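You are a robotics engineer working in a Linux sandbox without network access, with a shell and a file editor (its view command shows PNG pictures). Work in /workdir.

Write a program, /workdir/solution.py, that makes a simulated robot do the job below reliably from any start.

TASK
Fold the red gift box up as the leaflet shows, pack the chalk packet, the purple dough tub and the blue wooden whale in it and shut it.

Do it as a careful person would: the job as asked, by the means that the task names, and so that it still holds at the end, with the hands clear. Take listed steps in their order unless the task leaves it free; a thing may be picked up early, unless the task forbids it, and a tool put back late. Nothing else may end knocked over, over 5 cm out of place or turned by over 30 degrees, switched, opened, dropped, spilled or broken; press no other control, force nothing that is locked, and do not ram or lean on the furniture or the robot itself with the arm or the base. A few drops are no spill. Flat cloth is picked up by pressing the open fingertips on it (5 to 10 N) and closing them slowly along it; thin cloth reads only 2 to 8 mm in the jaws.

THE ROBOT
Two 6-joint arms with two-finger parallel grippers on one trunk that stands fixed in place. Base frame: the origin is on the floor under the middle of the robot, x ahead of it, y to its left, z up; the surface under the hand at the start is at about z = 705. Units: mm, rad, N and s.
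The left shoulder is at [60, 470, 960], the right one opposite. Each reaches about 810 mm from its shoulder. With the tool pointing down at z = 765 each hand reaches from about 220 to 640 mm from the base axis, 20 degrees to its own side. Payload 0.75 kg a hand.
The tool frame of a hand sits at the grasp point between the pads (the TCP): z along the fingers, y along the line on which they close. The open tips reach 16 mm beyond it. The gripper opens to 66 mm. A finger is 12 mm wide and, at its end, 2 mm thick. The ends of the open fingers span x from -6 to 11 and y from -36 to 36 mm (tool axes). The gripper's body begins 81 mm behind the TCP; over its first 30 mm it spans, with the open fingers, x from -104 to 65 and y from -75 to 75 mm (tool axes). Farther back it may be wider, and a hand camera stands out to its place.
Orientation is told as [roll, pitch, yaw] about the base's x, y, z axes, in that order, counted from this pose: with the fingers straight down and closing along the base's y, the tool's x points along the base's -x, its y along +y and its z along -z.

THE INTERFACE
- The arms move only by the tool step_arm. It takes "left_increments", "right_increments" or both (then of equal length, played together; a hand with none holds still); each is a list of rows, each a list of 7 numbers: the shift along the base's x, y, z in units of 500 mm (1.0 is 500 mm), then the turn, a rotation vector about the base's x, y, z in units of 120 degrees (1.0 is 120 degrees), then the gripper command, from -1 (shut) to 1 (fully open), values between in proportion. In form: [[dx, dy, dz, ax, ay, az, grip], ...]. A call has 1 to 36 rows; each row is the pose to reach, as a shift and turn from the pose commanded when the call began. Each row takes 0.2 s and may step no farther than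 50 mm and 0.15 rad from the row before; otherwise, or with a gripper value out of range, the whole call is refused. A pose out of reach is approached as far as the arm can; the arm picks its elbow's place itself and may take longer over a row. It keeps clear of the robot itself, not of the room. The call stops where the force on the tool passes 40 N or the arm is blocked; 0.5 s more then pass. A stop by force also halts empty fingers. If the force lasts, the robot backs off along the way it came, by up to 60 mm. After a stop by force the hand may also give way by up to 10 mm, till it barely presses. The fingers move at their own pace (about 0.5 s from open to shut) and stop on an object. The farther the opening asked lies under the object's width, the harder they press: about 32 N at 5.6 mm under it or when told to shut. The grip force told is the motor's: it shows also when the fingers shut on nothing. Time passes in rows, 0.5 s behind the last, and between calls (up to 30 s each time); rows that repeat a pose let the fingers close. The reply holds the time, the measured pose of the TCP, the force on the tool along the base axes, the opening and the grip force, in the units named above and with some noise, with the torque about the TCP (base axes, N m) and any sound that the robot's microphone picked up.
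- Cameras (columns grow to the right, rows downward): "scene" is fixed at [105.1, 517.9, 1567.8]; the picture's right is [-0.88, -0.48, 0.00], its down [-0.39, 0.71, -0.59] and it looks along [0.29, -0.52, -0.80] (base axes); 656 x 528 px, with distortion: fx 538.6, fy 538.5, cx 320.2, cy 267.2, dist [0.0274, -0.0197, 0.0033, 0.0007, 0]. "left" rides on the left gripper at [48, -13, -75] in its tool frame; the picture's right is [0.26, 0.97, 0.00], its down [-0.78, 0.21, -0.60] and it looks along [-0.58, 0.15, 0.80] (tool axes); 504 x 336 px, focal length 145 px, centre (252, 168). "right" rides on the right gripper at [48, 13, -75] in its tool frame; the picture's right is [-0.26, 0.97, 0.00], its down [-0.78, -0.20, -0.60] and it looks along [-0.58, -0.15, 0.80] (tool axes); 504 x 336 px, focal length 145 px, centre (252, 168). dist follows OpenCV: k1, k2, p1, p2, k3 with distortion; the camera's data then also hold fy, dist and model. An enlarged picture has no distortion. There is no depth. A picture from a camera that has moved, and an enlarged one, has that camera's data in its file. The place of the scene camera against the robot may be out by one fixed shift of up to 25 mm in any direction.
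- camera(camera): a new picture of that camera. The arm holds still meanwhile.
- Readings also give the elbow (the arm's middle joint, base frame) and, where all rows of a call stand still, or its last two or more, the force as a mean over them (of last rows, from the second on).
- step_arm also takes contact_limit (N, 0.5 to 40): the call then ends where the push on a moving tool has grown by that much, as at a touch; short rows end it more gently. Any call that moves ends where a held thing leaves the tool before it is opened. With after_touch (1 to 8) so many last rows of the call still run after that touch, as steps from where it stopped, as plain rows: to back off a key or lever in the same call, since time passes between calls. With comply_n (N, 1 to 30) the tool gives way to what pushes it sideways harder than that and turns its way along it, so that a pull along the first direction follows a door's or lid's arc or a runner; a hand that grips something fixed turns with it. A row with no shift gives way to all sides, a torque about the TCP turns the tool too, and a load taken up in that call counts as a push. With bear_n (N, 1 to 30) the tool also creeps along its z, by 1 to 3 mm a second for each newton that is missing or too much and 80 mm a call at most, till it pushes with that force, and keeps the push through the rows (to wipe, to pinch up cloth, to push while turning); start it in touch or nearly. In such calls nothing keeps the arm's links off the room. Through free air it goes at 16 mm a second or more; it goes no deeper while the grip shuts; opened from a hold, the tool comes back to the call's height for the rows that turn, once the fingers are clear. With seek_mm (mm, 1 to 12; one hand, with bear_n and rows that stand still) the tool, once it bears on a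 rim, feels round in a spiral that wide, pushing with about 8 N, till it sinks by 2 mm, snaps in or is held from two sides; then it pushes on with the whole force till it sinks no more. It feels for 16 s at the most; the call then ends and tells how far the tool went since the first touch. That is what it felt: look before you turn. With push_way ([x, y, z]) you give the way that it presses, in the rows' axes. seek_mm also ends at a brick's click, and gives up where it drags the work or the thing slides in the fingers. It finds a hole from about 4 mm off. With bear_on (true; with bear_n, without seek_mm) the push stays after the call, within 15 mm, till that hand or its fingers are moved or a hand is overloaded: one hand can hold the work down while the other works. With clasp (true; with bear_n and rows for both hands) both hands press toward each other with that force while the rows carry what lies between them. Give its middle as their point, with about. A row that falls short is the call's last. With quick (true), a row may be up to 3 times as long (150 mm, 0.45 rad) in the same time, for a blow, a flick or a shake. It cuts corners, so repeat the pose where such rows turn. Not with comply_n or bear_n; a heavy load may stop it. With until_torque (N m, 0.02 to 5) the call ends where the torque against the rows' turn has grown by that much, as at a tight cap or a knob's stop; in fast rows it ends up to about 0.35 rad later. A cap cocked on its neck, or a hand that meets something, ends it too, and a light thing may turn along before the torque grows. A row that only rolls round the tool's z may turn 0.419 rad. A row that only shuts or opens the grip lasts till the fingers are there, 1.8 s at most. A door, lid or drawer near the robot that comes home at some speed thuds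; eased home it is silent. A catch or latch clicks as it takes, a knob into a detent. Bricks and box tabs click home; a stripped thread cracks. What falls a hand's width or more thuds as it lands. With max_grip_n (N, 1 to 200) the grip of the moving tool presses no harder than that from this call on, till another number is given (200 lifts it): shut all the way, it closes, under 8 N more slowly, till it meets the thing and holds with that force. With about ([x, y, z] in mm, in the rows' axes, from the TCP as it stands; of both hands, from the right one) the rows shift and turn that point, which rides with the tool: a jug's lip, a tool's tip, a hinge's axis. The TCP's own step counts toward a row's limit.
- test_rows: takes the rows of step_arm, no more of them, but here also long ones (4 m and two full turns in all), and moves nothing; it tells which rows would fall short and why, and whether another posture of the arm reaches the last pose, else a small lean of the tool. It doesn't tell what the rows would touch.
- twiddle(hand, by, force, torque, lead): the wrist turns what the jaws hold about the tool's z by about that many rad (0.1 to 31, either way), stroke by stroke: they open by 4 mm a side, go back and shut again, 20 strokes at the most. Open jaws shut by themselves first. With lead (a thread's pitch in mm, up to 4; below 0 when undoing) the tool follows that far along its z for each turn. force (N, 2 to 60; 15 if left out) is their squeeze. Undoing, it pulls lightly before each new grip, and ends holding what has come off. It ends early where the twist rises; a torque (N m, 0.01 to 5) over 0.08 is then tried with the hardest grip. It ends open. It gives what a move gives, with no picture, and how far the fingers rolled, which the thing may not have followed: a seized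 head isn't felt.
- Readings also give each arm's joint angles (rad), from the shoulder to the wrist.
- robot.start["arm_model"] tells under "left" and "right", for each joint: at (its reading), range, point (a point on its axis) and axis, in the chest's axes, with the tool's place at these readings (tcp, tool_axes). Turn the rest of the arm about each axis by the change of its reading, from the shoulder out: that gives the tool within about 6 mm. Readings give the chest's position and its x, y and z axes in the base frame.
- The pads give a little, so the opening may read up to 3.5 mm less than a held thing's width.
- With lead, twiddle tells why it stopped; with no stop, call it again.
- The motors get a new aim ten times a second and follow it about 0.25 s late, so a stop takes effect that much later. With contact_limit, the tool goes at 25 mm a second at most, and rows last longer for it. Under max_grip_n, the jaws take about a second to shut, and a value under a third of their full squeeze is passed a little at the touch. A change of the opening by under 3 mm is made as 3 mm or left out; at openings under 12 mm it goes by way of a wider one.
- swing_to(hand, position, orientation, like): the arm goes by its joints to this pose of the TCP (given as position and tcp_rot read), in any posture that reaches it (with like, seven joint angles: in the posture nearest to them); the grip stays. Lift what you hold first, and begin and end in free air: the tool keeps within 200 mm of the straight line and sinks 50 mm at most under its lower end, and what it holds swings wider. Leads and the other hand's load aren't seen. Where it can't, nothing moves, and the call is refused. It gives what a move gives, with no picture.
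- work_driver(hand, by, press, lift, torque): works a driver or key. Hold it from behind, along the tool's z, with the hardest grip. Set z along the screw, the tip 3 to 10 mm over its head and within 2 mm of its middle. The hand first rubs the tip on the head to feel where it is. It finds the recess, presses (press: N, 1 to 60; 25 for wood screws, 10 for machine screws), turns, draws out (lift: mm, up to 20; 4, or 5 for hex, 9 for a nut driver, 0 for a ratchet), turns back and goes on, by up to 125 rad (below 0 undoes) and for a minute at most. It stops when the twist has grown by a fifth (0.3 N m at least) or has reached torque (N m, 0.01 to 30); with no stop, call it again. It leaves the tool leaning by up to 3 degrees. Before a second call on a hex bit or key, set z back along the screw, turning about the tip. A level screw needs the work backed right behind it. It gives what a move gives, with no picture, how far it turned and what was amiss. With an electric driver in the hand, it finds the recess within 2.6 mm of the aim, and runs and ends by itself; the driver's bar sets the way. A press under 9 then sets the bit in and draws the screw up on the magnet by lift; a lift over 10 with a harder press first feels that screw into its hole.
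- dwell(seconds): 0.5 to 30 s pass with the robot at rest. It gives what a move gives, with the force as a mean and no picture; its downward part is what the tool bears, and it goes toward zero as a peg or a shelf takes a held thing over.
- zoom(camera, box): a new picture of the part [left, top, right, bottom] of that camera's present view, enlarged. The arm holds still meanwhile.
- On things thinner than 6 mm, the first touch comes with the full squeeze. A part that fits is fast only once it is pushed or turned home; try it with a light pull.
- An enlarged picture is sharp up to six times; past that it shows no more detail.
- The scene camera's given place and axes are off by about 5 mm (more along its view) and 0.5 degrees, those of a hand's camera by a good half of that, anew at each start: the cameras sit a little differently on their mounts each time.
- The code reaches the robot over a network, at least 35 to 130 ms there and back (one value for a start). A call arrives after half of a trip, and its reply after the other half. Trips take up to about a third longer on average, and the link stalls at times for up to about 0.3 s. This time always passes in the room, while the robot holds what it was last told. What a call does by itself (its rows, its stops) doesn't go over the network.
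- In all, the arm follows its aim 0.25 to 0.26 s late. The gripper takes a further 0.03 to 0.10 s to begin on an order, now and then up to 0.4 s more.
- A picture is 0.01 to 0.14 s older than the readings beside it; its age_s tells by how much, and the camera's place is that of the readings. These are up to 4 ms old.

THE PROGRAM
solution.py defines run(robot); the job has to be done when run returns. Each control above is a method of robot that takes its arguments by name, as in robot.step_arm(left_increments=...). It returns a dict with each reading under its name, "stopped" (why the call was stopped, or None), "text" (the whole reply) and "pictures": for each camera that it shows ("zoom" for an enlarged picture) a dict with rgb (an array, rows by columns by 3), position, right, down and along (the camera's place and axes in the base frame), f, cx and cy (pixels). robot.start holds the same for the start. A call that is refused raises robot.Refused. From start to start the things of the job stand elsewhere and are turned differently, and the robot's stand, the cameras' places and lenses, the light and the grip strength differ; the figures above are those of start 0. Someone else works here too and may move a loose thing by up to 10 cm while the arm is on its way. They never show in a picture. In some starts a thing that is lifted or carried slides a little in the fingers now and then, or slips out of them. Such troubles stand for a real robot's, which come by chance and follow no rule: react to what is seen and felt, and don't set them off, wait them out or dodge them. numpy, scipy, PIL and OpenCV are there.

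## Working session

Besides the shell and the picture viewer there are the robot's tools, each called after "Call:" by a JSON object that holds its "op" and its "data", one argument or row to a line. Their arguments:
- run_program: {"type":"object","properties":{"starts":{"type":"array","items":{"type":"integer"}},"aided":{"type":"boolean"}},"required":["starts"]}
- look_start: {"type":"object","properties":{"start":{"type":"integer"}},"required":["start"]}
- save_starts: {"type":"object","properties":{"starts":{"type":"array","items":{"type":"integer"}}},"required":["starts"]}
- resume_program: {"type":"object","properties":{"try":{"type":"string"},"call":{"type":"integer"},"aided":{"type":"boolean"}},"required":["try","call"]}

Start 0 reads:
time: 0.0
left_position: [399.1, 119.6, 954.5]
left_tcp_rot: [0.012, 0.01, -0.004]
left_ft_force: [-0.6, 0.2, 0.1]
left_wrist_torque: [0.0, -0.01, -0.01]
left_finger_gap: 66.0
left_gripper_force: 0.0
left_joint angles: [0.803, 0.49, 0.0, 1.222, 0.0, 1.445, 0.798]
left_elbow: [195.1, 331.0, 1197.0]
right_position: [397.4, -235.4, 1027.7]
right_tcp_rot: [-0.007, 0.012, 0.003]
right_ft_force: [0.8, -0.5, -0.1]
right_wrist_torque: [0.0, 0.01, -0.01]
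right_finger_gap: 66.0
right_gripper_force: 0.0
right_joint angles: [0.607, 0.187, 0.0, 1.438, 0.002, 1.531, 0.602]
right_elbow: [154.2, -405.0, 1243.9]
chest position: [-0.2, 0.0, 959.9]
chest axes: [[1.0, 0.0, 0.0], [0.0, 1.0, 0.0], [0.0, 0.0, 1.0]]
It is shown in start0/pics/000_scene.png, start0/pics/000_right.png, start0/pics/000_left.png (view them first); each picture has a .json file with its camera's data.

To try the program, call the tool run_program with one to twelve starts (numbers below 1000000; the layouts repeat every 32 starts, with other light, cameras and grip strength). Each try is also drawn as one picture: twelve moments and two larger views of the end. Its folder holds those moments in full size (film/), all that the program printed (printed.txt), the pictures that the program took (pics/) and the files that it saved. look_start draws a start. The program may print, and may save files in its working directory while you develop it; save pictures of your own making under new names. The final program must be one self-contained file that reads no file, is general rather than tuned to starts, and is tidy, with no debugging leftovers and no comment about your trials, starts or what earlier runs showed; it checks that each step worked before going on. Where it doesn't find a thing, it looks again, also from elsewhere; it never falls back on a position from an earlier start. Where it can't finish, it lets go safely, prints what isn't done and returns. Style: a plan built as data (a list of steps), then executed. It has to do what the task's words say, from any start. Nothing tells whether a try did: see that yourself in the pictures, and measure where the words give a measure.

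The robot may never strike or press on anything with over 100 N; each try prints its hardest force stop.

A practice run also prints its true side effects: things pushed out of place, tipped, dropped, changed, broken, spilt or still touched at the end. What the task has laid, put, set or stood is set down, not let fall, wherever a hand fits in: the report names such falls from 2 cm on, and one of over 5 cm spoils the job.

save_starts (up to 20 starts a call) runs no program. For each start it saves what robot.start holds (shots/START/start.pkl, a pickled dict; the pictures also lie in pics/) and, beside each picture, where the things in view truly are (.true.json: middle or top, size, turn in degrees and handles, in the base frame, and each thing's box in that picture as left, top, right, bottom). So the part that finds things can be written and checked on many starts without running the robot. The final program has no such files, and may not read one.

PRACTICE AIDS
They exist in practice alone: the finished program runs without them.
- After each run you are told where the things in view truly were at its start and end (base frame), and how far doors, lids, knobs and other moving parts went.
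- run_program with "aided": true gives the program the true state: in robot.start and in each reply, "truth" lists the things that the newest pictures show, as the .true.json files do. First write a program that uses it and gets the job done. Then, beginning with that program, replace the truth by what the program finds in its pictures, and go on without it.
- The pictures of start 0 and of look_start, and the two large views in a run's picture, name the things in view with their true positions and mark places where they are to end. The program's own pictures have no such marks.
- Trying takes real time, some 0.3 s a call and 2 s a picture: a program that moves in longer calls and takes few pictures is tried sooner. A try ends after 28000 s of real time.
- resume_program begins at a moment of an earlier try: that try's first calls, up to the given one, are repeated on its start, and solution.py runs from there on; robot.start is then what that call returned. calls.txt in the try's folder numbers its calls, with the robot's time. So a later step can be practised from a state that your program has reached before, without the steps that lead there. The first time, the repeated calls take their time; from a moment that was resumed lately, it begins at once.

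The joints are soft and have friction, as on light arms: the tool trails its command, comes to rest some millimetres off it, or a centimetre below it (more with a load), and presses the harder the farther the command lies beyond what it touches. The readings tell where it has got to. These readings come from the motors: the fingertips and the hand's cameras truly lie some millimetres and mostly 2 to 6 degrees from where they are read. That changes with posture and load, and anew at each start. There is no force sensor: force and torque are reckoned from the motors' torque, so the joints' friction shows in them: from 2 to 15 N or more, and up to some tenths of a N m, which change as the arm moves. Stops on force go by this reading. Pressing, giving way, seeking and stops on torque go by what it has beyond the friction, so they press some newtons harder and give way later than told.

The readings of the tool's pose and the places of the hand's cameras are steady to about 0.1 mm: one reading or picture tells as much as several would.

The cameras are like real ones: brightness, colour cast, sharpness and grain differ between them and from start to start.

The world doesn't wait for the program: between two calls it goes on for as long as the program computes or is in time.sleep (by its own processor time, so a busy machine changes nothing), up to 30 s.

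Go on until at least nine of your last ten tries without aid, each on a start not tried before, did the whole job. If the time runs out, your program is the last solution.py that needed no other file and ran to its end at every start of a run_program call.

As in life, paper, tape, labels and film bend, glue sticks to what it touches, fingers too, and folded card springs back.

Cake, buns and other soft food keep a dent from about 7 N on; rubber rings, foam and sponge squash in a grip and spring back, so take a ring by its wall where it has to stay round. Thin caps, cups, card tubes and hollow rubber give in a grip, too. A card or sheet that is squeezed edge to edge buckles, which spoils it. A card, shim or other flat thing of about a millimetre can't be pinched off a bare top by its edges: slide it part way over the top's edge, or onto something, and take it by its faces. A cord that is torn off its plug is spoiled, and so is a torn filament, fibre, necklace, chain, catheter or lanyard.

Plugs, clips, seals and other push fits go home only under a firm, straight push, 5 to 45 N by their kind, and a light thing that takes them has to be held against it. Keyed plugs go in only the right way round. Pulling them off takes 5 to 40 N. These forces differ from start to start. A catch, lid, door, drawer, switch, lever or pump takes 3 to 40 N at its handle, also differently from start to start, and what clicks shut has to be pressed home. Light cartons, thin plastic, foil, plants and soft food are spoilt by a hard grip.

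```bash
cd /workdir; ls -laR . | head -50; nproc; free -g; python3 -V; pip list 2>/dev/null | head -50
```

```text
.:
total 16
drwxr-xr-x  4 agent agent 4096 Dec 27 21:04 .
drwxr-xr-x 22 root  root  4096 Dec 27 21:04 ..
drwxr-xr-x  2 agent agent 4096 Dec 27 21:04 pics
drwxr-xr-x  3 agent agent 4096 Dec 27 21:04 start0

./pics:
total 8
drwxr-xr-x 2 agent agent 4096 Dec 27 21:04 .
drwxr-xr-x 4 agent agent 4096 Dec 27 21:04 ..

./start0:
total 12
drwxr-xr-x 3 agent agent 4096 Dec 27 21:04 .
drwxr-xr-x 4 agent agent 4096 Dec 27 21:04 ..
drwxr-xr-x 2 agent agent 4096 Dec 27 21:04 pics

./start0/pics:
total 936
drwxr-xr-x 2 agent agent   4096 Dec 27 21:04 .
drwxr-xr-x 3 agent agent   4096 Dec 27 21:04 ..
-rw-r--r-- 1 agent agent    195 Jan  1  1970 000_left.json
-rw-r--r-- 1 agent agent 246009 Jan  1  1970 000_left.png
-rw-r--r-- 1 agent agent    197 Jan  1  1970 000_right.json
-rw-r--r-- 1 agent agent 224965 Jan  1  1970 000_right.png
-rw-r--r-- 1 agent agent    274 Jan  1  1970 000_scene.json
-rw-r--r-- 1 agent agent 459283 Jan  1  1970 000_scene.png
2
               total        used        free      shared  buff/cache   available
Mem:               3           0           3           0           0           3
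Swap:              0           0           0
Python 3.13.15
```

View /workdir/start0/pics/000_scene.png

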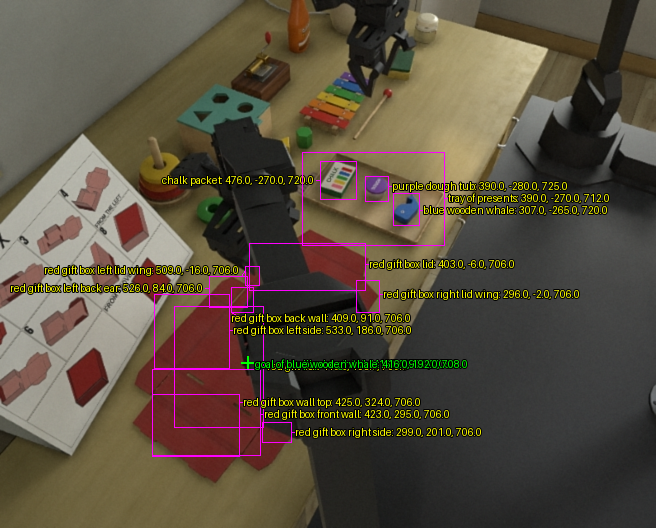

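View /workdir/start0/pics/000_right.png

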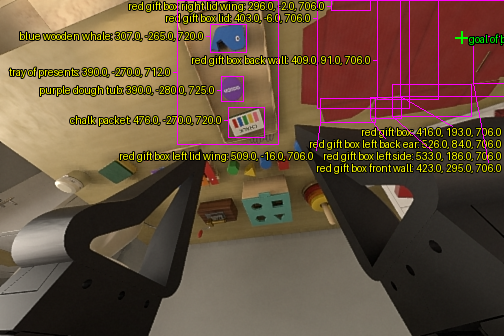

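View /workdir/start0/pics/000_left.png

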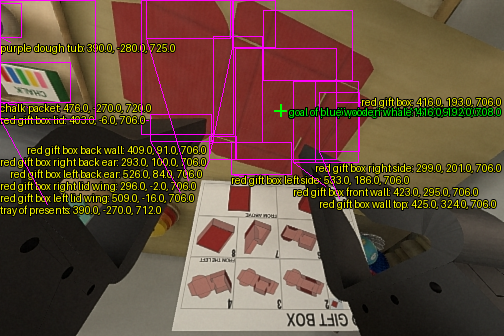

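Call:
{"op": "save_starts", "data": {
  "starts": [0,1,2,3,4,5,6,7,8,9,10,11,12,13,14,15]
}}

```text
shots/0: start.pkl, pics/000_scene.true.json, pics/000_right.true.json, pics/000_left.true.json
shots/1: start.pkl, pics/000_scene.true.json, pics/000_right.true.json, pics/000_left.true.json
shots/2: start.pkl, pics/000_scene.true.json, pics/000_right.true.json, pics/000_left.true.json
shots/3: start.pkl, pics/000_scene.true.json, pics/000_right.true.json, pics/000_left.true.json
shots/4: start.pkl, pics/000_scene.true.json, pics/000_right.true.json, pics/000_left.true.json
shots/5: start.pkl, pics/000_scene.true.json, pics/000_right.true.json, pics/000_left.true.json
shots/6: start.pkl, pics/000_scene.true.json, pics/000_right.true.json, pics/000_left.true.json
shots/7: start.pkl, pics/000_scene.true.json, pics/000_right.true.json, pics/000_left.true.json
shots/8: start.pkl, pics/000_scene.true.json, pics/000_right.true.json, pics/000_left.true.json
shots/9: start.pkl, pics/000_scene.true.json, pics/000_right.true.json, pics/000_left.true.json
shots/10: start.pkl, pics/000_scene.true.json, pics/000_right.true.json, pics/000_left.true.json
shots/11: start.pkl, pics/000_scene.true.json, pics/000_right.true.json, pics/000_left.true.json
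shots/12: start.pkl, pics/000_scene.true.json, pics/000_right.true.json, pics/000_left.true.json
shots/13: start.pkl, pics/000_scene.true.json, pics/000_right.true.json, pics/000_left.true.json
shots/14: start.pkl, pics/000_scene.true.json, pics/000_right.true.json, pics/000_left.true.json
shots/15: start.pkl, pics/000_scene.true.json, pics/000_right.true.json, pics/000_left.true.json
```

```bash
cd /workdir; cat start0/pics/*.json; python3 -c "
import numpy, scipy, PIL, cv2
print(numpy.__version__, scipy.__version__, PIL.__version__, cv2.__version__)
"; python3 -c "import matplotlib" ; python3 -c "import mujoco"; which gcc g++ clang
```

```text
{"position": [350.9, 105.4, 1029.3], "right": [-0.2516, 0.9677, 0.0144], "down": [0.783, 0.1947, 0.5908], "along": [0.5689, 0.1598, -0.8068], "f": 144.6, "cx": 252.0, "cy": 168.0, "age_s": 0.039}{"position": [349.6, -220.7, 1102.7], "right": [0.2528, 0.9675, -0.0111], "down": [0.7836, -0.198, 0.589], "along": [0.5676, -0.1576, -0.8081], "f": 144.6, "cx": 252.0, "cy": 168.0, "age_s": 0.032}{"position": [105.1, 517.9, 1567.8], "right": [-0.8765, -0.4814, 0.0], "down": [-0.3872, 0.7051, -0.594], "along": [0.2859, -0.5207, -0.8045], "f": 538.6, "cx": 320.2, "cy": 267.2, "fy": 538.5, "dist": [0.0274, -0.0197, 0.0033, 0.0007, 0], "model": "radial", "age_s": 0.048}2.3.5 1.16.1 12.3.0 4.12.0Traceback (most recent call last):
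  File "<string>", line 1, in <module>
    import matplotlib
ModuleNotFoundError: No module named 'matplotlib'
which: no gcc in (/usr/local/sbin:/usr/local/bin:/usr/sbin:/usr/bin:/sbin:/bin)
which: no g++ in (/usr/local/sbin:/usr/local/bin:/usr/sbin:/usr/bin:/sbin:/bin)
which: no clang in (/usr/local/sbin:/usr/local/bin:/usr/sbin:/usr/bin:/sbin:/bin)
```

```bash
cd /workdir; ls -R shots/0; cat shots/0/pics/000_scene.true.json; echo; python3 -c "
import pickle
d=pickle.load(open('shots/0/start.pkl','rb'))
for k,v in d.items():
    if k=='pictures':
        for c,p in v.items(): print(c,{a:(b if a!='rgb' else b.shape) for a,b in p.items()})
    else: print(k,repr(v))
"
```

```text
shots/0:
pics
start.pkl

shots/0/pics:
000_left.json
000_left.png
000_left.true.json
000_right.json
000_right.png
000_right.true.json
000_scene.json
000_scene.png
000_scene.true.json
{"time_s": 0.0, "things": [{"name": "red gift box", "centre": [416.0, 193.0, 706.0], "size": [183.0, 153.0, 3.0], "yaw": 176.0, "tilt": 0, "foot_top_z": [705.0, 708.0], "box": [174, 306, 263, 427]}, {"name": "chalk packet", "centre": [476.0, -270.0, 720.0], "size": [85.0, 50.0, 20.0], "yaw": -85.0, "tilt": 0, "foot_top_z": [710.0, 730.0], "box": [320, 161, 356, 199]}, {"name": "red gift box inside", "top": [416.0, 192.0, 708.0], "size": [156.0, 116.0], "yaw": 176.0}, {"name": "purple dough tub", "centre": [390.0, -280.0, 725.0], "size": [49.0, 49.0, 30.0], "yaw": -90.0, "tilt": 0, "foot_top_z": [710.0, 740.0], "box": [365, 176, 388, 201]}, {"name": "blue wooden whale", "centre": [307.0, -265.0, 720.0], "size": [71.0, 38.0, 20.0], "yaw": -98.0, "tilt": 0, "foot_top_z": [710.0, 730.0], "box": [393, 193, 419, 225]}, {"name": "red gift box back wall", "centre": [409.0, 91.0, 706.0], "moves": "turns", "axis": [-1.0, 0.07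, 0.0], "pivot": [411.0, 117.0, 706.0], "now": -0.0, "shut_open": [90.0, 0.0], "box": [231, 287, 253, 312]}, {"name": "red gift box right back ear", "centre": [293.0, 100.0, 706.0], "handles": [[295.0, 77.0, 706.0]], "moves": "turns", "axis": [-1.0, 0.07, 0.0], "pivot": [294.0, 128.0, 706.0], "now": 0.0, "shut_open": [90.0, 0.0]}, {"name": "red gift box right side", "centre": [299.0, 201.0, 706.0], "moves": "turns", "axis": [0.07, 1.0, 0.0], "pivot": [325.0, 199.0, 706.0], "now": 0.0, "shut_open": [90.0, 0.0], "box": [262, 422, 291, 442]}, {"name": "red gift box lid", "centre": [403.0, -6.0, 706.0], "moves": "turns", "axis": [-1.0, 0.07, 0.0], "pivot": [408.0, 66.0, 706.0], "now": 0.0, "shut_open": [90.0, 0.0], "box": [249, 243, 365, 290]}, {"name": "red gift box left back ear", "centre": [526.0, 84.0, 706.0], "handles": [[514.0, 63.0, 706.0]], "moves": "turns", "axis": [-1.0, 0.07, 0.0], "pivot": [529.0, 112.0, 706.0], "now": 0.0, "shut_open": [90.0, 0.0], "box": [209, 276, 247, 307]}, {"name": "red gift box left side", "centre": [533.0, 186.0, 706.0], "moves": "turns", "axis": [-0.07, -1.0, 0.0], "pivot": [507.0, 187.0, 706.0], "now": 0.0, "shut_open": [90.0, 0.0], "box": [154, 294, 229, 368]}, {"name": "red gift box right lid wing", "centre": [296.0, -2.0, 706.0], "handles": [[280.0, -13.0, 706.0]], "moves": "turns", "axis": [0.07, 1.0, 0.0], "pivot": [316.0, 0.0, 706.0], "now": 0.0, "shut_open": [90.0, 0.0], "box": [356, 280, 379, 312]}, {"name": "red gift box front wall", "centre": [423.0, 295.0, 706.0], "moves": "turns", "axis": [1.0, -0.07, 0.0], "pivot": [421.0, 270.0, 706.0], "now": -0.0, "shut_open": [90.0, 0.0], "box": [152, 369, 260, 455]}, {"name": "red gift box left lid wing", "centre": [509.0, -16.0, 706.0], "handles": [[524.0, -29.0, 706.0]], "moves": "turns",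 "axis": [-0.07, -1.0, 0.0], "pivot": [490.0, -11.0, 706.0], "now": 0.0, "shut_open": [90.0, 0.0], "box": [245, 266, 259, 285]}, {"name": "tray of presents", "centre": [390.0, -270.0, 712.0], "size": [160.0, 270.0, 14.0], "yaw": -90.0, "tilt": 0, "foot_top_z": [705.0, 719.0], "box": [302, 152, 444, 245]}, {"name": "red gift box wall top", "centre": [425.0, 324.0, 706.0], "moves": "turns", "axis": [1.0, -0.07, 0.0], "pivot": [425.0, 321.0, 706.0], "now": -0.0, "shut_open": [90.0, 0.0], "box": [152, 394, 239, 456]}]}
stopped None
text 'time: 0.0\nleft_position: [399.1, 119.6, 954.5]\nleft_tcp_rot: [0.012, 0.01, -0.004]\nleft_ft_force: [-0.6, 0.2, 0.1]\nleft_wrist_torque: [0.0, -0.01, -0.01]\nleft_finger_gap: 66.0\nleft_gripper_force: 0.0\nleft_joint angles: [0.803, 0.49, 0.0, 1.222, 0.0, 1.445, 0.798]\nleft_elbow: [195.1, 331.0, 1197.0]\nright_position: [397.4, -235.4, 1027.7]\nright_tcp_rot: [-0.007, 0.012, 0.003]\nright_ft_force: [0.8, -0.5, -0.1]\nright_wrist_torque: [0.0, 0.01, -0.01]\nright_finger_gap: 66.0\nright_gripper_force: 0.0\nright_joint angles: [0.607, 0.187, 0.0, 1.438, 0.002, 1.531, 0.602]\nright_elbow: [154.2, -405.0, 1243.9]\nchest position: [-0.2, 0.0, 959.9]\nchest axes: [[1.0, 0.0, 0.0], [0.0, 1.0, 0.0], [0.0, 0.0, 1.0]]'
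time 0.0
left_position [399.1, 119.6, 954.5]
left_tcp_rot [0.012, 0.01, -0.004]
left_ft_force [-0.6, 0.2, 0.1]
left_wrist_torque [0.0, -0.01, -0.01]
left_finger_gap 66.0
left_gripper_force 0.0
left_joint angles [0.803, 0.49, 0.0, 1.222, 0.0, 1.445, 0.798]
left_elbow [195.1, 331.0, 1197.0]
right_position [397.4, -235.4, 1027.7]
right_tcp_rot [-0.007, 0.012, 0.003]
right_ft_force [0.8, -0.5, -0.1]
right_wrist_torque [0.0, 0.01, -0.01]
right_finger_gap 66.0
right_gripper_force 0.0
right_joint angles [0.607, 0.187, 0.0, 1.438, 0.002, 1.531, 0.602]
right_elbow [154.2, -405.0, 1243.9]
chest position [-0.2, 0.0, 959.9]
chest axes [[1.0, 0.0, 0.0], [0.0, 1.0, 0.0], [0.0, 0.0, 1.0]]
scene {'position': array([ 105.1,  517.9, 1567.8]), 'right': array([-0.8765, -0.4814,  0.    ]), 'down': array([-0.3872,  0.7051, -0.594 ]), 'along': array([ 0.2859, -0.5207, -0.8045]), 'f': 538.6, 'cx': 320.2, 'cy': 267.2, 'fy': 538.5, 'dist': array([ 0.0274, -0.0197,  0.0033,  0.0007,  0.    ]), 'model': 'radial', 'age_s': 0.048, 'rgb': (528, 656, 3)}
right {'position': array([ 349.6, -220.7, 1102.7]), 'right': array([ 0.2528,  0.9675, -0.0111]), 'down': array([ 0.7836, -0.198 ,  0.589 ]), 'along': array([ 0.5676, -0.1576, -0.8081]), 'f': 144.6, 'cx': 252.0, 'cy': 168.0, 'age_s': 0.032, 'rgb': (336, 504, 3)}
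left {'position': array([ 350.9,  105.4, 1029.3]), 'right': array([-0.2516,  0.9677,  0.0144]), 'down': array([0.783 , 0.1947, 0.5908]), 'along': array([ 0.5689,  0.1598, -0.8068]), 'f': 144.6, 'cx': 252.0, 'cy': 168.0, 'age_s': 0.039, 'rgb': (336, 504, 3)}
arm_model {'left': {'at': [0.80233, 0.49044, 0.0, 1.22243, -0.0007, 1.44566, 0.79779], 'range': [[-3.05433, 3.05433], [-1.81514, 1.22173], [0.0, 0.0], [0.03491, 3.10669], [-3.05433, 3.05433], [-1.8326, 2.19911], [-3.05433, 3.05433]], 'point': [[60.0, 470.0, -48.1], [60.0, 470.0, 0.0], [60.0, 470.0, 0.0], [194.7, 330.6, 236.6], [332.3, 188.3, 208.3], [401.1, 117.1, 194.1], [399.9, 118.4, 89.4]], 'axis': [[0.0, 0.0, -1.0], [0.719, 0.695, 0.0], [0.0, 0.0, 0.0], [0.719, 0.695, 0.0], [-0.688, 0.7118, 0.1415], [0.7191, 0.6949, 0.0007], [0.0112, -0.0126, 0.9999]], 'slides': [False, False, False, False, False, False, False], 'tcp': [399.0, 119.6, -5.6], 'tool_axes': [[-0.9999, 0.0037, 0.0105], [0.0039, 0.9999, 0.0125], [-0.0104, 0.0126, -0.9999]]}, 'right': {'at': [0.60755, 0.18692, 0.0, 1.43798, 0.00087, 1.53135, 0.60266], 'range': [[-3.05433, 3.05433], [-1.81514, 1.22173], [0.0, 0.0], [0.03491, 3.10669], [-3.05433, 3.05433], [-1.8326, 2.19911], [-3.05433, 3.05433]], 'point': [[60.0, -470.0, -48.0], [60.0, -470.0, 0.0], [60.0, -470.0, 0.0], [153.8, -404.8, 283.7], [317.8, -290.8, 272.9], [399.8, -233.8, 267.5], [398.5, -234.6, 162.7]], 'axis': [[0.0, 0.0, 1.0], [-0.5708, 0.8211, 0.0], [0.0, 0.0, 0.0], [-0.5708, 0.8211, 0.0], [0.8199, 0.57, -0.0542], [-0.5708, 0.8211, 0.0009], [-0.0127, -0.0077, -0.9999]], 'slides': [False, False, False, False, False, False, False], 'tcp': [397.3, -235.3, 67.7], 'tool_axes': [[-0.9999, -0.004, 0.0119], [-0.004, 1.0, -0.0076], [-0.0119, -0.0077, -0.9999]]}}
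```

```bash
cd /workdir; mkdir -p v; python3 -c "
from PIL import Image
W,H=656,528
for n,r in enumerate([range(0,6),range(6,12)]):
    im=Image.new('RGB',(W*3,H*2))
    for i,s in enumerate(r):
        im.paste(Image.open(f'shots/{s}/pics/000_scene.png'),((i%3)*W,(i//3)*H))
    im.save(f'v/m{n}.png')
"
```

```text
(no output)
```

View /workdir/v/m0.png

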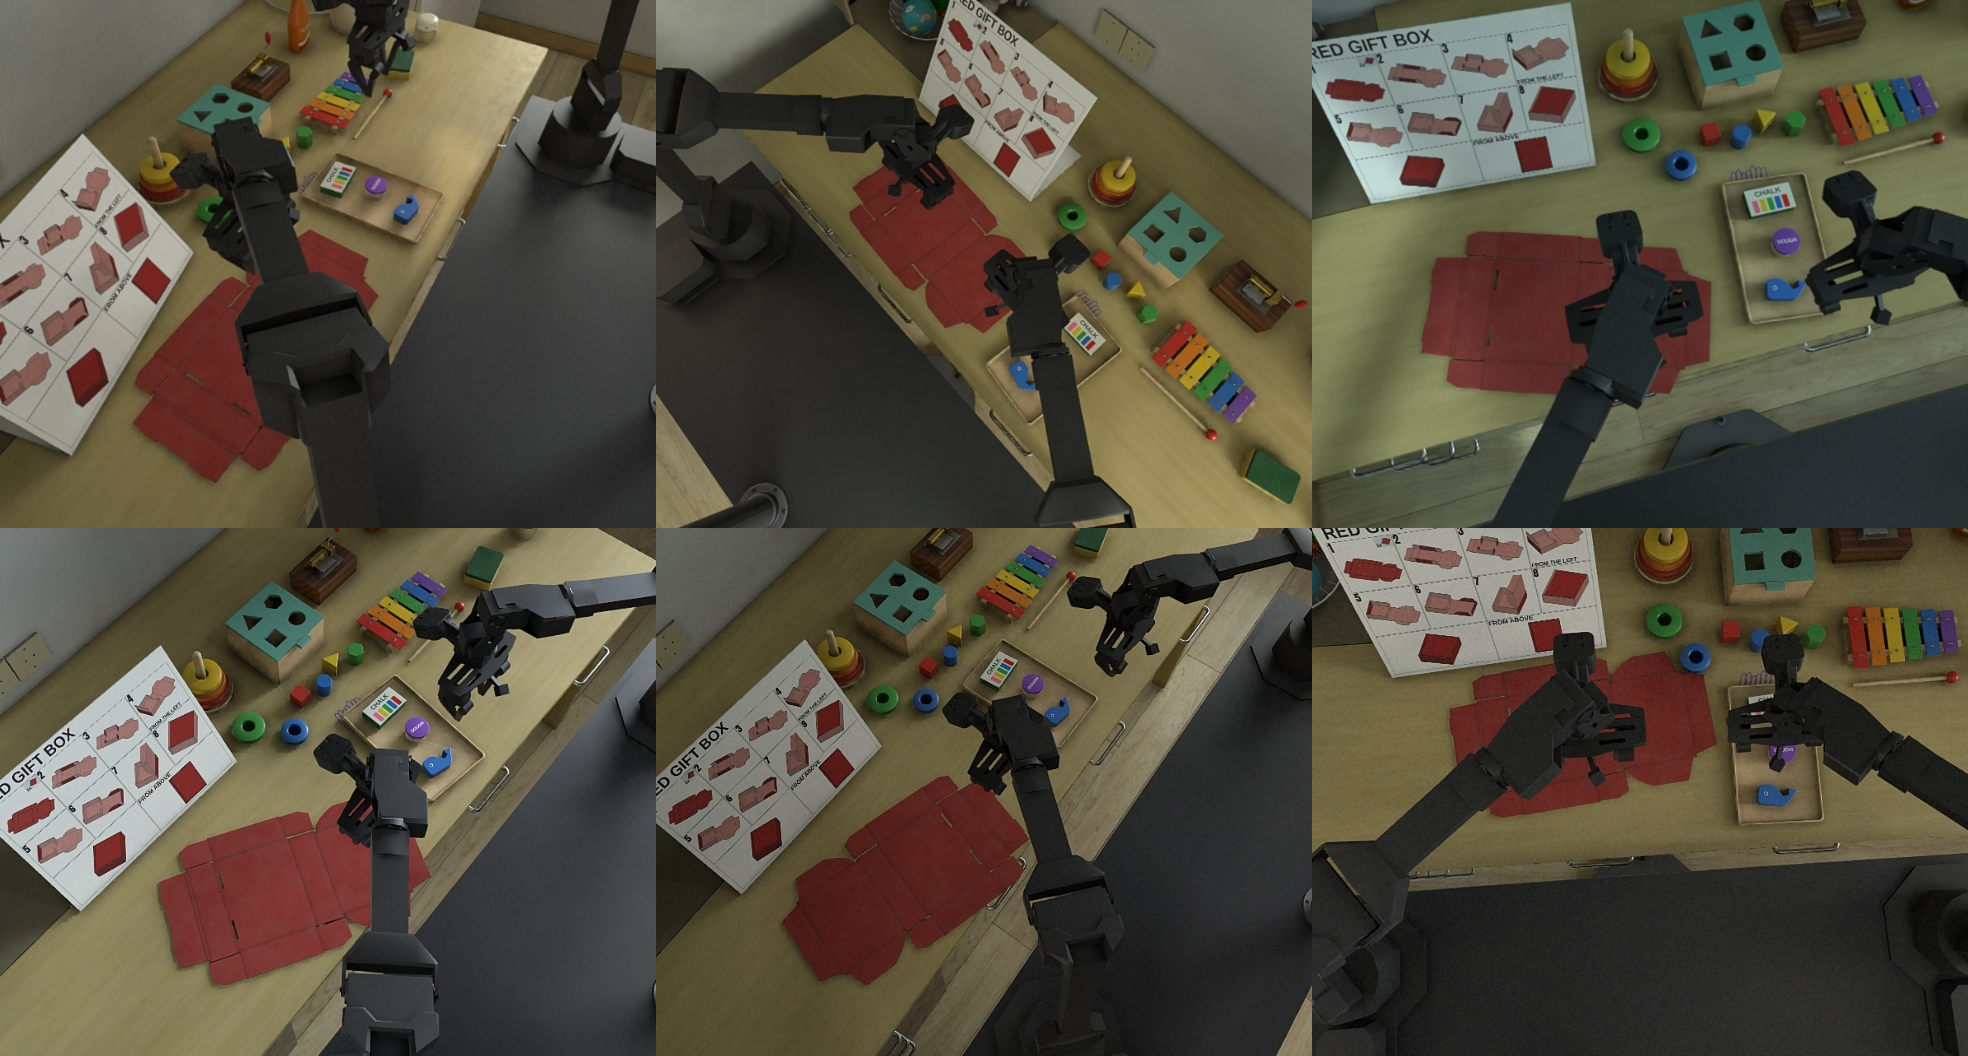

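View /workdir/v/m1.png

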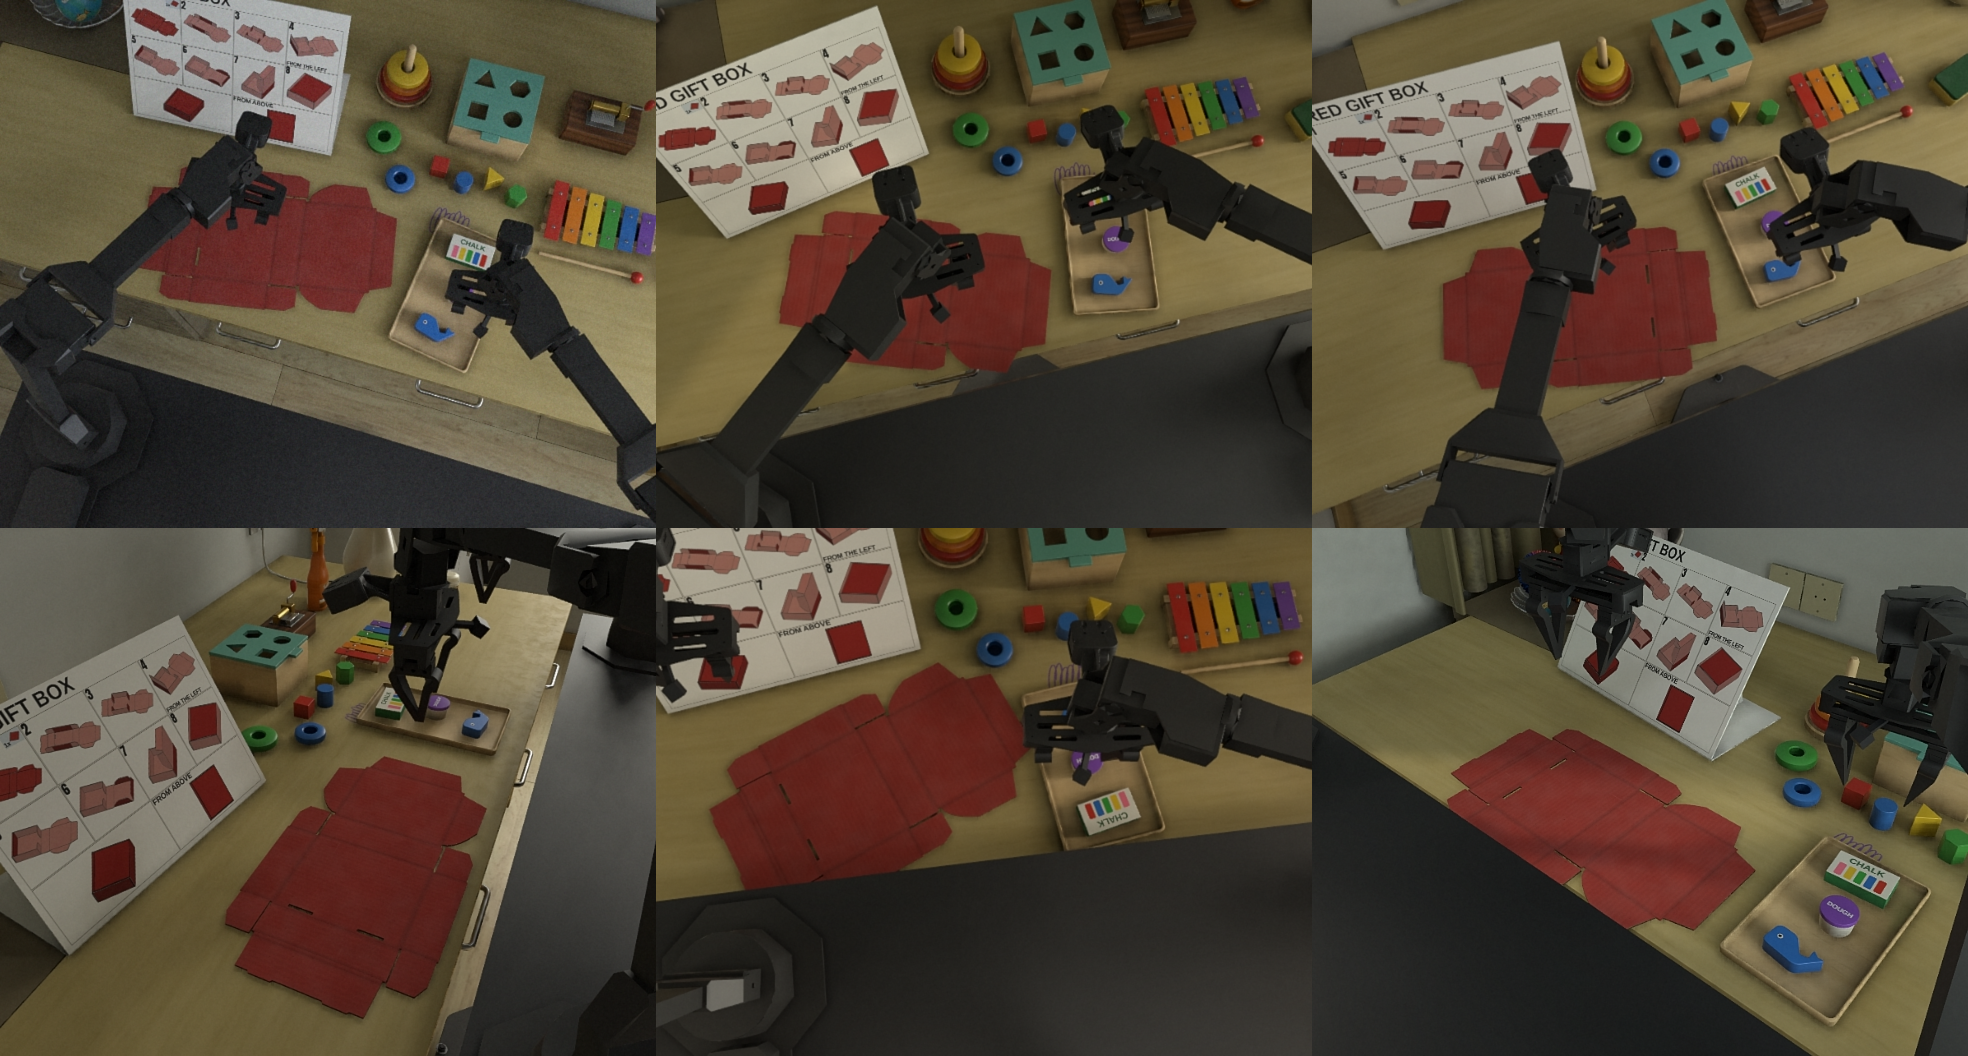

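Call:
{"op": "save_starts", "data": {
  "starts": [16,17,18,19,20,21,22,23,24,25,26,27,28,29,30,31]
}}

```text
shots/16: start.pkl, pics/000_scene.true.json, pics/000_right.true.json, pics/000_left.true.json
shots/17: start.pkl, pics/000_scene.true.json, pics/000_right.true.json, pics/000_left.true.json
shots/18: start.pkl, pics/000_scene.true.json, pics/000_right.true.json, pics/000_left.true.json
shots/19: start.pkl, pics/000_scene.true.json, pics/000_right.true.json, pics/000_left.true.json
shots/20: start.pkl, pics/000_scene.true.json, pics/000_right.true.json, pics/000_left.true.json
shots/21: start.pkl, pics/000_scene.true.json, pics/000_right.true.json, pics/000_left.true.json
shots/22: start.pkl, pics/000_scene.true.json, pics/000_right.true.json, pics/000_left.true.json
shots/23: start.pkl, pics/000_scene.true.json, pics/000_right.true.json, pics/000_left.true.json
shots/24: start.pkl, pics/000_scene.true.json, pics/000_right.true.json, pics/000_left.true.json
shots/25: start.pkl, pics/000_scene.true.json, pics/000_right.true.json, pics/000_left.true.json
shots/26: start.pkl, pics/000_scene.true.json, pics/000_right.true.json, pics/000_left.true.json
shots/27: start.pkl, pics/000_scene.true.json, pics/000_right.true.json, pics/000_left.true.json
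shots/28: start.pkl, pics/000_scene.true.json, pics/000_right.true.json, pics/000_left.true.json
shots/29: start.pkl, pics/000_scene.true.json, pics/000_right.true.json, pics/000_left.true.json
shots/30: start.pkl, pics/000_scene.true.json, pics/000_right.true.json, pics/000_left.true.json
shots/31: start.pkl, pics/000_scene.true.json, pics/000_right.true.json, pics/000_left.true.json
```

```bash
cd /workdir; cat > tab.py <<'E'
import json,pickle,glob,numpy as np
for s in range(32):
    T={}
    for c in ('scene','left','right'):
        try: j=json.load(open(f'shots/{s}/pics/000_{c}.true.json'))
        except Exception as e: continue
        for t in j['things']: T.setdefault(t['name'],t)
    d=pickle.load(open(f'shots/{s}/start.pkl','rb'))
    b=T['red gift box']
    g=lambda n:(T[n]['centre'][:2],T[n].get('yaw')) if n in T else None
    print(s,b['centre'],b['size'],b['yaw'],'tray',g('tray of presents'),'ch',g('chalk packet'),'tub',g('purple dough tub'),'wh',g('blue wooden whale'))
    print('    cam',d['pictures']['scene']['position'],d['pictures']['scene']['f'],'L',d['left_position'],'R',d['right_position'],'chest',d['chest position'],d['arm_model']['left']['point'][1],d['arm_model']['right']['point'][1])
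print(sorted(T))
E
python3 tab.py
```

```text
0 [416.0, 193.0, 706.0] [183.0, 153.0, 3.0] 176.0 tray ([390.0, -270.0], -90.0) ch ([476.0, -270.0], -85.0) tub ([390.0, -280.0], -90.0) wh ([307.0, -265.0], -98.0)
    cam [ 105.1  517.9 1567.8] 538.6 L [399.1, 119.6, 954.5] R [397.4, -235.4, 1027.7] chest [-0.2, 0.0, 959.9] [60.0, 470.0, 0.0] [60.0, -470.0, 0.0]
1 [394.0, 283.0, 706.0] [183.0, 153.0, 3.0] 177.0 tray ([385.0, -172.0], -96.0) ch ([470.0, -182.0], -91.0) tub ([384.0, -182.0], -96.0) wh ([303.0, -158.0], -104.0)
    cam [ 165.3 -116.6 1724.3] 444.9 L [362.2, 206.9, 1011.2] R [346.2, -65.8, 981.9] chest [0.1, -0.1, 959.9] [60.0, 470.0, 0.0] [60.0, -470.0, 0.0]
2 [489.0, 360.0, 706.0] [183.0, 153.0, 3.0] 161.0 tray ([487.0, -94.0], -97.0) ch ([572.0, -105.0], -92.0) tub ([486.0, -104.0], -97.0) wh ([405.0, -79.0], -105.0)
    cam [ 229.1  268.  1739.2] 593.8 L [357.7, 215.0, 999.8] R [344.9, -70.4, 985.4] chest [0.0, -0.1, 960.0] [60.0, 470.0, 0.0] [60.0, -470.0, 0.0]
3 [451.0, 280.0, 706.0] [183.0, 153.0, 3.0] 149.0 tray ([440.0, -172.0], -98.0) ch ([526.0, -184.0], -93.0) tub ([439.0, -181.0], -98.0) wh ([359.0, -154.0], -106.0)
    cam [  96.6  512.4 2015.9] 711.7 L [324.5, 139.3, 994.3] R [333.4, -114.6, 1031.8] chest [0.2, 0.0, 960.1] [60.0, 470.0, 0.0] [60.0, -470.0, 0.0]
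4 [451.0, 312.0, 706.0] [183.0, 153.0, 3.0] -17.0 tray ([510.0, -127.0], -91.0) ch ([596.0, -128.0], -86.0) tub ([510.0, -137.0], -91.0) wh ([427.0, -120.0], -99.0)
    cam [ 162.4  612.4 2028.7] 673.4 L [374.8, 184.3, 1002.5] R [335.2, -109.2, 1019.2] chest [0.1, 0.0, 960.0] [60.0, 470.0, 0.0] [60.0, -470.0, 0.0]
5 [451.0, 171.0, 706.0] [183.0, 153.0, 3.0] -174.0 tray ([387.0, -254.0], -91.0) ch ([473.0, -256.0], -86.0) tub ([387.0, -264.0], -91.0) wh ([304.0, -248.0], -99.0)
    cam [ 195.6   18.  1747.4] 553.9 L [344.0, 75.2, 1023.9] R [369.5, -191.6, 935.7] chest [0.1, 0.0, 959.9] [60.0, 470.0, 0.0] [60.0, -470.0, 0.0]
6 [481.0, 361.0, 706.0] [183.0, 153.0, 3.0] -170.0 tray ([485.0, -77.0], -99.0) ch ([570.0, -90.0], -94.0) tub ([483.0, -87.0], -99.0) wh ([403.0, -59.0], -107.0)
    cam [ 114.    68.6 2062.2] 711.7 L [446.1, 314.1, 975.8] R [401.8, -108.1, 945.2] chest [-0.0, -0.1, 960.1] [60.0, 470.0, 0.0] [60.0, -470.0, 0.0]
7 [395.0, 219.0, 706.0] [183.0, 153.0, 3.0] 160.0 tray ([382.0, -218.0], -99.0) ch ([467.0, -232.0], -94.0) tub ([381.0, -228.0], -99.0) wh ([301.0, -200.0], -107.0)
    cam [ 204.6   91.5 1733.8] 546.4 L [331.0, 122.4, 1040.4] R [385.0, -158.9, 952.8] chest [0.1, -0.1, 959.9] [60.0, 470.0, 0.0] [60.0, -470.0, 0.0]
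8 [410.0, 224.0, 706.0] [183.0, 153.0, 3.0] -16.0 tray ([438.0, -101.0], -91.0) ch ([524.0, -102.0], -86.0) tub ([438.0, -111.0], -91.0) wh ([355.0, -95.0], -99.0)
    cam [ 212.3  267.4 1735.2] 563.4 L [450.1, 240.9, 945.9] R [347.1, -59.5, 987.7] chest [0.1, 0.2, 959.9] [60.0, 470.0, 0.0] [60.0, -470.0, 0.0]
9 [371.0, 198.0, 706.0] [183.0, 153.0, 3.0] 179.0 tray ([390.0, -278.0], -90.0) ch ([476.0, -278.0], -85.0) tub ([390.0, -288.0], -90.0) wh ([307.0, -273.0], -98.0)
    cam [ 156.1  772.6 1362.8] 619.1 L [325.2, 137.1, 992.9] R [315.0, -157.3, 1028.8] chest [0.1, -0.1, 960.2] [60.0, 470.0, 0.0] [60.0, -470.0, 0.0]
10 [314.0, 355.0, 706.0] [183.0, 153.0, 3.0] -158.0 tray ([327.0, -48.0], 98.0) ch ([242.0, -60.0], 103.0) tub ([326.0, -38.0], 98.0) wh ([411.0, -42.0], 90.0)
    cam [  84.1  183.9 1717.1] 653.9 L [400.7, 446.8, 1033.4] R [287.8, 13.2, 947.1] chest [-0.2, -0.0, 960.0] [60.0, 470.0, 0.0] [60.0, -470.0, 0.0]
11 [391.0, 165.0, 706.0] [183.0, 153.0, 3.0] 178.0 tray ([433.0, -272.0], -92.0) ch ([519.0, -275.0], -87.0) tub ([432.0, -282.0], -92.0) wh ([350.0, -264.0], -100.0)
    cam [-161.7 -445.5 1403.8] 676.6 L [345.9, 66.9, 1015.1] R [446.9, -278.0, 940.7] chest [0.3, 0.1, 960.0] [60.0, 470.0, 0.0] [60.0, -470.0, 0.0]
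12 [436.0, 268.0, 706.0] [183.0, 153.0, 3.0] -7.0 tray ([487.0, -120.0], 107.0) ch ([405.0, -145.0], 112.0) tub ([484.0, -110.0], 107.0) wh ([568.0, -100.0], 99.0)
    cam [-228.1 -454.8 1695.1] 711.7 L [368.9, 194.1, 983.4] R [383.2, -162.6, 973.0] chest [0.2, -0.0, 960.1] [60.0, 470.0, 0.0] [60.0, -470.0, 0.0]
13 [520.0, 326.0, 706.0] [183.0, 153.0, 3.0] 168.0 tray ([532.0, -121.0], -93.0) ch ([618.0, -125.0], -88.0) tub ([531.0, -131.0], -93.0) wh ([449.0, -111.0], -101.0)
    cam [ 243.8  410.9 1680.4] 518.7 L [372.3, 250.8, 981.7] R [348.5, -50.1, 991.1] chest [0.1, -0.1, 959.9] [60.0, 470.0, 0.0] [60.0, -470.0, 0.0]
14 [320.0, 302.0, 706.0] [183.0, 153.0, 3.0] -171.0 tray ([338.0, -125.0], -84.0) ch ([424.0, -116.0], -79.0) tub ([339.0, -135.0], -84.0) wh ([255.0, -128.0], -92.0)
    cam [-101.9 -113.3 1999.2] 673.2 L [346.5, 317.0, 987.2] R [350.0, -37.4, 969.3] chest [-0.2, 0.1, 960.0] [60.0, 470.0, 0.0] [60.0, -470.0, 0.0]
15 [504.0, 239.0, 706.0] [183.0, 153.0, 3.0] 153.0 tray ([488.0, -162.0], -82.0) ch ([573.0, -151.0], -77.0) tub ([489.0, -172.0], -82.0) wh ([405.0, -168.0], -90.0)
    cam [ 339.5  -95.6 1718.8] 416.9 L [320.4, 148.3, 1028.7] R [342.3, -82.5, 970.0] chest [-0.0, 0.1, 960.0] [60.0, 470.0, 0.0] [60.0, -470.0, 0.0]
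16 [382.0, 343.0, 706.0] [183.0, 153.0, 3.0] 172.0 tray ([403.0, -136.0], -95.0) ch ([489.0, -144.0], -90.0) tub ([402.0, -146.0], -95.0) wh ([321.0, -124.0], -103.0)
    cam [ 121.2  100.1 1743.8] 609.3 L [353.3, 325.9, 980.3] R [284.2, -44.0, 910.8] chest [0.1, 0.1, 960.2] [60.0, 470.0, 0.0] [60.0, -470.0, 0.0]
17 [443.0, 235.0, 706.0] [183.0, 153.0, 3.0] 165.0 tray ([490.0, -170.0], -90.0) ch ([576.0, -170.0], -85.0) tub ([490.0, -180.0], -90.0) wh ([407.0, -165.0], -98.0)
    cam [ 118.7  417.9 2054.8] 711.7 L [327.0, 132.1, 984.5] R [339.8, -92.5, 1016.8] chest [0.1, 0.2, 960.0] [60.0, 470.0, 0.0] [60.0, -470.0, 0.0]
18 [308.0, 161.0, 706.0] [183.0, 153.0, 3.0] -148.0 tray ([320.0, -281.0], -108.0) ch ([402.0, -308.0], -103.0) tub ([317.0, -291.0], -108.0) wh ([242.0, -250.0], -116.0)
    cam [-131.3 -279.  2023.7] 700.6 L [342.9, 81.3, 965.4] R [345.9, -276.7, 982.2] chest [-0.1, 0.0, 959.9] [60.0, 470.0, 0.0] [60.0, -470.0, 0.0]
19 [471.0, 308.0, 706.0] [183.0, 153.0, 3.0] 158.0 tray ([440.0, -114.0], -91.0) ch ([526.0, -116.0], -86.0) tub ([440.0, -124.0], -91.0) wh ([357.0, -108.0], -99.0)
    cam [ 246.7  399.1 1704.1] 519.8 L [348.7, 229.2, 1003.0] R [335.0, -110.2, 1027.3] chest [0.0, 0.0, 960.0] [60.0, 470.0, 0.0] [60.0, -470.0, 0.0]
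20 [357.0, 278.0, 706.0] [183.0, 153.0, 3.0] 28.0 tray ([390.0, -120.0], -90.0) ch ([476.0, -120.0], -85.0) tub ([390.0, -130.0], -90.0) wh ([307.0, -115.0], -98.0)
    cam [  64.2   86.2 1711.1] 572.1 L [489.0, 319.3, 939.3] R [284.4, -40.8, 911.7] chest [-0.1, -0.1, 960.0] [60.0, 470.0, 0.0] [60.0, -470.0, 0.0]
21 [464.0, 389.0, 706.0] [183.0, 153.0, 3.0] 176.0 tray ([483.0, -108.0], -86.0) ch ([569.0, -102.0], -81.0) tub ([484.0, -118.0], -86.0) wh ([400.0, -109.0], -94.0)
    cam [ 131.7  882.8 1371.9] 583.2 L [416.7, 229.1, 1000.3] R [402.4, -103.3, 935.7] chest [-0.0, -0.0, 960.0] [60.0, 470.0, 0.0] [60.0, -470.0, 0.0]
22 [469.0, 274.0, 706.0] [183.0, 153.0, 3.0] 5.0 tray ([455.0, -124.0], -154.0) ch ([493.0, -201.0], -149.0) tub ([446.0, -128.0], -154.0) wh ([422.0, -47.0], -162.0)
    cam [ 273.8  912.3 1349.2] 535.8 L [362.3, 206.6, 1040.5] R [279.5, -70.0, 1021.2] chest [0.0, -0.0, 960.1] [60.0, 470.0, 0.0] [60.0, -470.0, 0.0]
23 [340.0, 249.0, 706.0] [183.0, 153.0, 3.0] 6.0 tray ([384.0, -85.0], -89.0) ch ([470.0, -84.0], -84.0) tub ([384.0, -95.0], -89.0) wh ([301.0, -81.0], -97.0)
    cam [ 188.5   24.1 1697.7] 426.7 L [347.4, 230.7, 1039.7] R [394.4, -131.0, 960.1] chest [-0.0, 0.1, 959.9] [60.0, 470.0, 0.0] [60.0, -470.0, 0.0]
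24 [343.0, 344.0, 706.0] [183.0, 153.0, 3.0] -177.0 tray ([382.0, -64.0], -95.0) ch ([468.0, -71.0], -90.0) tub ([382.0, -74.0], -95.0) wh ([300.0, -51.0], -103.0)
    cam [-302.7 1035.6 2151.9] 711.7 L [437.7, 312.3, 993.0] R [284.7, -38.7, 911.7] chest [0.1, -0.2, 960.1] [60.0, 470.0, 0.0] [60.0, -470.0, 0.0]
25 [456.0, 179.0, 706.0] [183.0, 153.0, 3.0] -180.0 tray ([403.0, -233.0], -95.0) ch ([489.0, -240.0], -90.0) tub ([402.0, -243.0], -95.0) wh ([320.0, -221.0], -103.0)
    cam [ 276.6   14.7 1754.6] 578.0 L [395.6, 129.1, 950.6] R [355.1, -218.6, 1003.1] chest [0.1, 0.1, 960.0] [60.0, 470.0, 0.0] [60.0, -470.0, 0.0]
26 [367.0, 186.0, 706.0] [183.0, 153.0, 3.0] 141.0 tray ([390.0, -220.0], -90.0) ch ([476.0, -220.0], -85.0) tub ([390.0, -230.0], -90.0) wh ([307.0, -215.0], -98.0)
    cam [ -33.6  254.3 2020.3] 711.7 L [338.2, 97.7, 1022.8] R [346.6, -232.0, 967.9] chest [-0.0, -0.1, 959.8] [60.0, 470.0, 0.0] [60.0, -470.0, 0.0]
27 [463.0, 394.0, 706.0] [183.0, 153.0, 3.0] -179.0 tray ([436.0, -94.0], -99.0) ch ([521.0, -107.0], -94.0) tub ([435.0, -104.0], -99.0) wh ([355.0, -77.0], -107.0)
    cam [ 192.1  335.3 1713.7] 539.5 L [395.9, 258.9, 956.9] R [342.5, -82.4, 981.5] chest [0.1, 0.1, 960.1] [60.0, 470.0, 0.0] [60.0, -470.0, 0.0]
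28 [315.0, 407.0, 706.0] [183.0, 153.0, 3.0] -150.0 tray ([339.0, -64.0], -92.0) ch ([425.0, -67.0], -87.0) tub ([338.0, -74.0], -92.0) wh ([256.0, -56.0], -100.0)
    cam [ 123.2   40.7 1703.8] 431.5 L [329.1, 374.5, 1019.5] R [353.7, 2.0, 968.8] chest [0.1, -0.0, 960.1] [60.0, 470.0, 0.0] [60.0, -470.0, 0.0]
29 [504.0, 307.0, 706.0] [183.0, 153.0, 3.0] -6.0 tray ([414.0, -169.0], -72.0) ch ([495.0, -142.0], -67.0) tub ([417.0, -179.0], -72.0) wh ([333.0, -190.0], -80.0)
    cam [ 241.7  337.6 1760.4] 527.1 L [397.0, 228.7, 980.2] R [345.5, -67.1, 982.9] chest [-0.1, -0.0, 960.0] [60.0, 470.0, 0.0] [60.0, -470.0, 0.0]
30 [366.0, 238.0, 706.0] [183.0, 153.0, 3.0] 145.0 tray ([389.0, -179.0], -88.0) ch ([475.0, -177.0], -83.0) tub ([389.0, -189.0], -88.0) wh ([306.0, -177.0], -96.0)
    cam [-140.1  105.1 2005.4] 711.7 L [399.4, 206.7, 958.1] R [380.3, -170.3, 995.7] chest [0.0, 0.1, 960.1] [60.0, 470.0, 0.0] [60.0, -470.0, 0.0]
31 [483.0, 209.0, 706.0] [183.0, 153.0, 3.0] 161.0 tray None ch ([576.0, -220.0], -85.0) tub ([490.0, -230.0], -90.0) wh ([407.0, -215.0], -98.0)
    cam [ 193.6 -173.3 1664.5] 464.9 L [379.5, 172.6, 967.9] R [321.8, -144.3, 1010.2] chest [-0.1, 0.0, 960.0] [60.0, 470.0, 0.0] [60.0, -470.0, 0.0]
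['blue wooden whale', 'chalk packet', 'purple dough tub', 'red gift box', 'red gift box back wall', 'red gift box front wall', 'red gift box inside', 'red gift box left back ear', 'red gift box left side', 'red gift box lid', 'red gift box lid flap', 'red gift box right back ear', 'red gift box right front ear', 'red gift box right lid wing', 'red gift box right side', 'red gift box wall top']
```

```bash
cd /workdir; cat > solution.py <<'E'
import numpy as np
from PIL import Image
def run(robot):
    s=robot.start
    print(s.get('truth'))
    L=np.array(s['left_position']); R=np.array(s['right_position'])
    dl=np.array([200,620,1000])-L; dr=np.array([330,-350,1000])-R
    n=14
    r=robot.step_arm(left_increments=[list(dl*(i+1)/n/500)+[0,0,0,1] for i in range(n)],right_increments=[list(dr*(i+1)/n/500)+[0,0,0,1] for i in range(n)])
    print(r['text']); print(r.keys(), r['pictures'].keys())
    r=robot.camera(camera='scene')
    print(r['text'])
    for b in ([0,0,150,120],[130,0,290,120],[0,90,150,210],[130,80,290,200],[90,215,420,410],[100,220,260,410],[250,220,420,410],[400,150,530,330]):
        r=robot.zoom(camera='scene',box=b)
        print({k:(v if k!='rgb' else v.shape) for k,v in r['pictures']['zoom'].items()})
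    print(r['text'])
E
```

```text
(no output)
```

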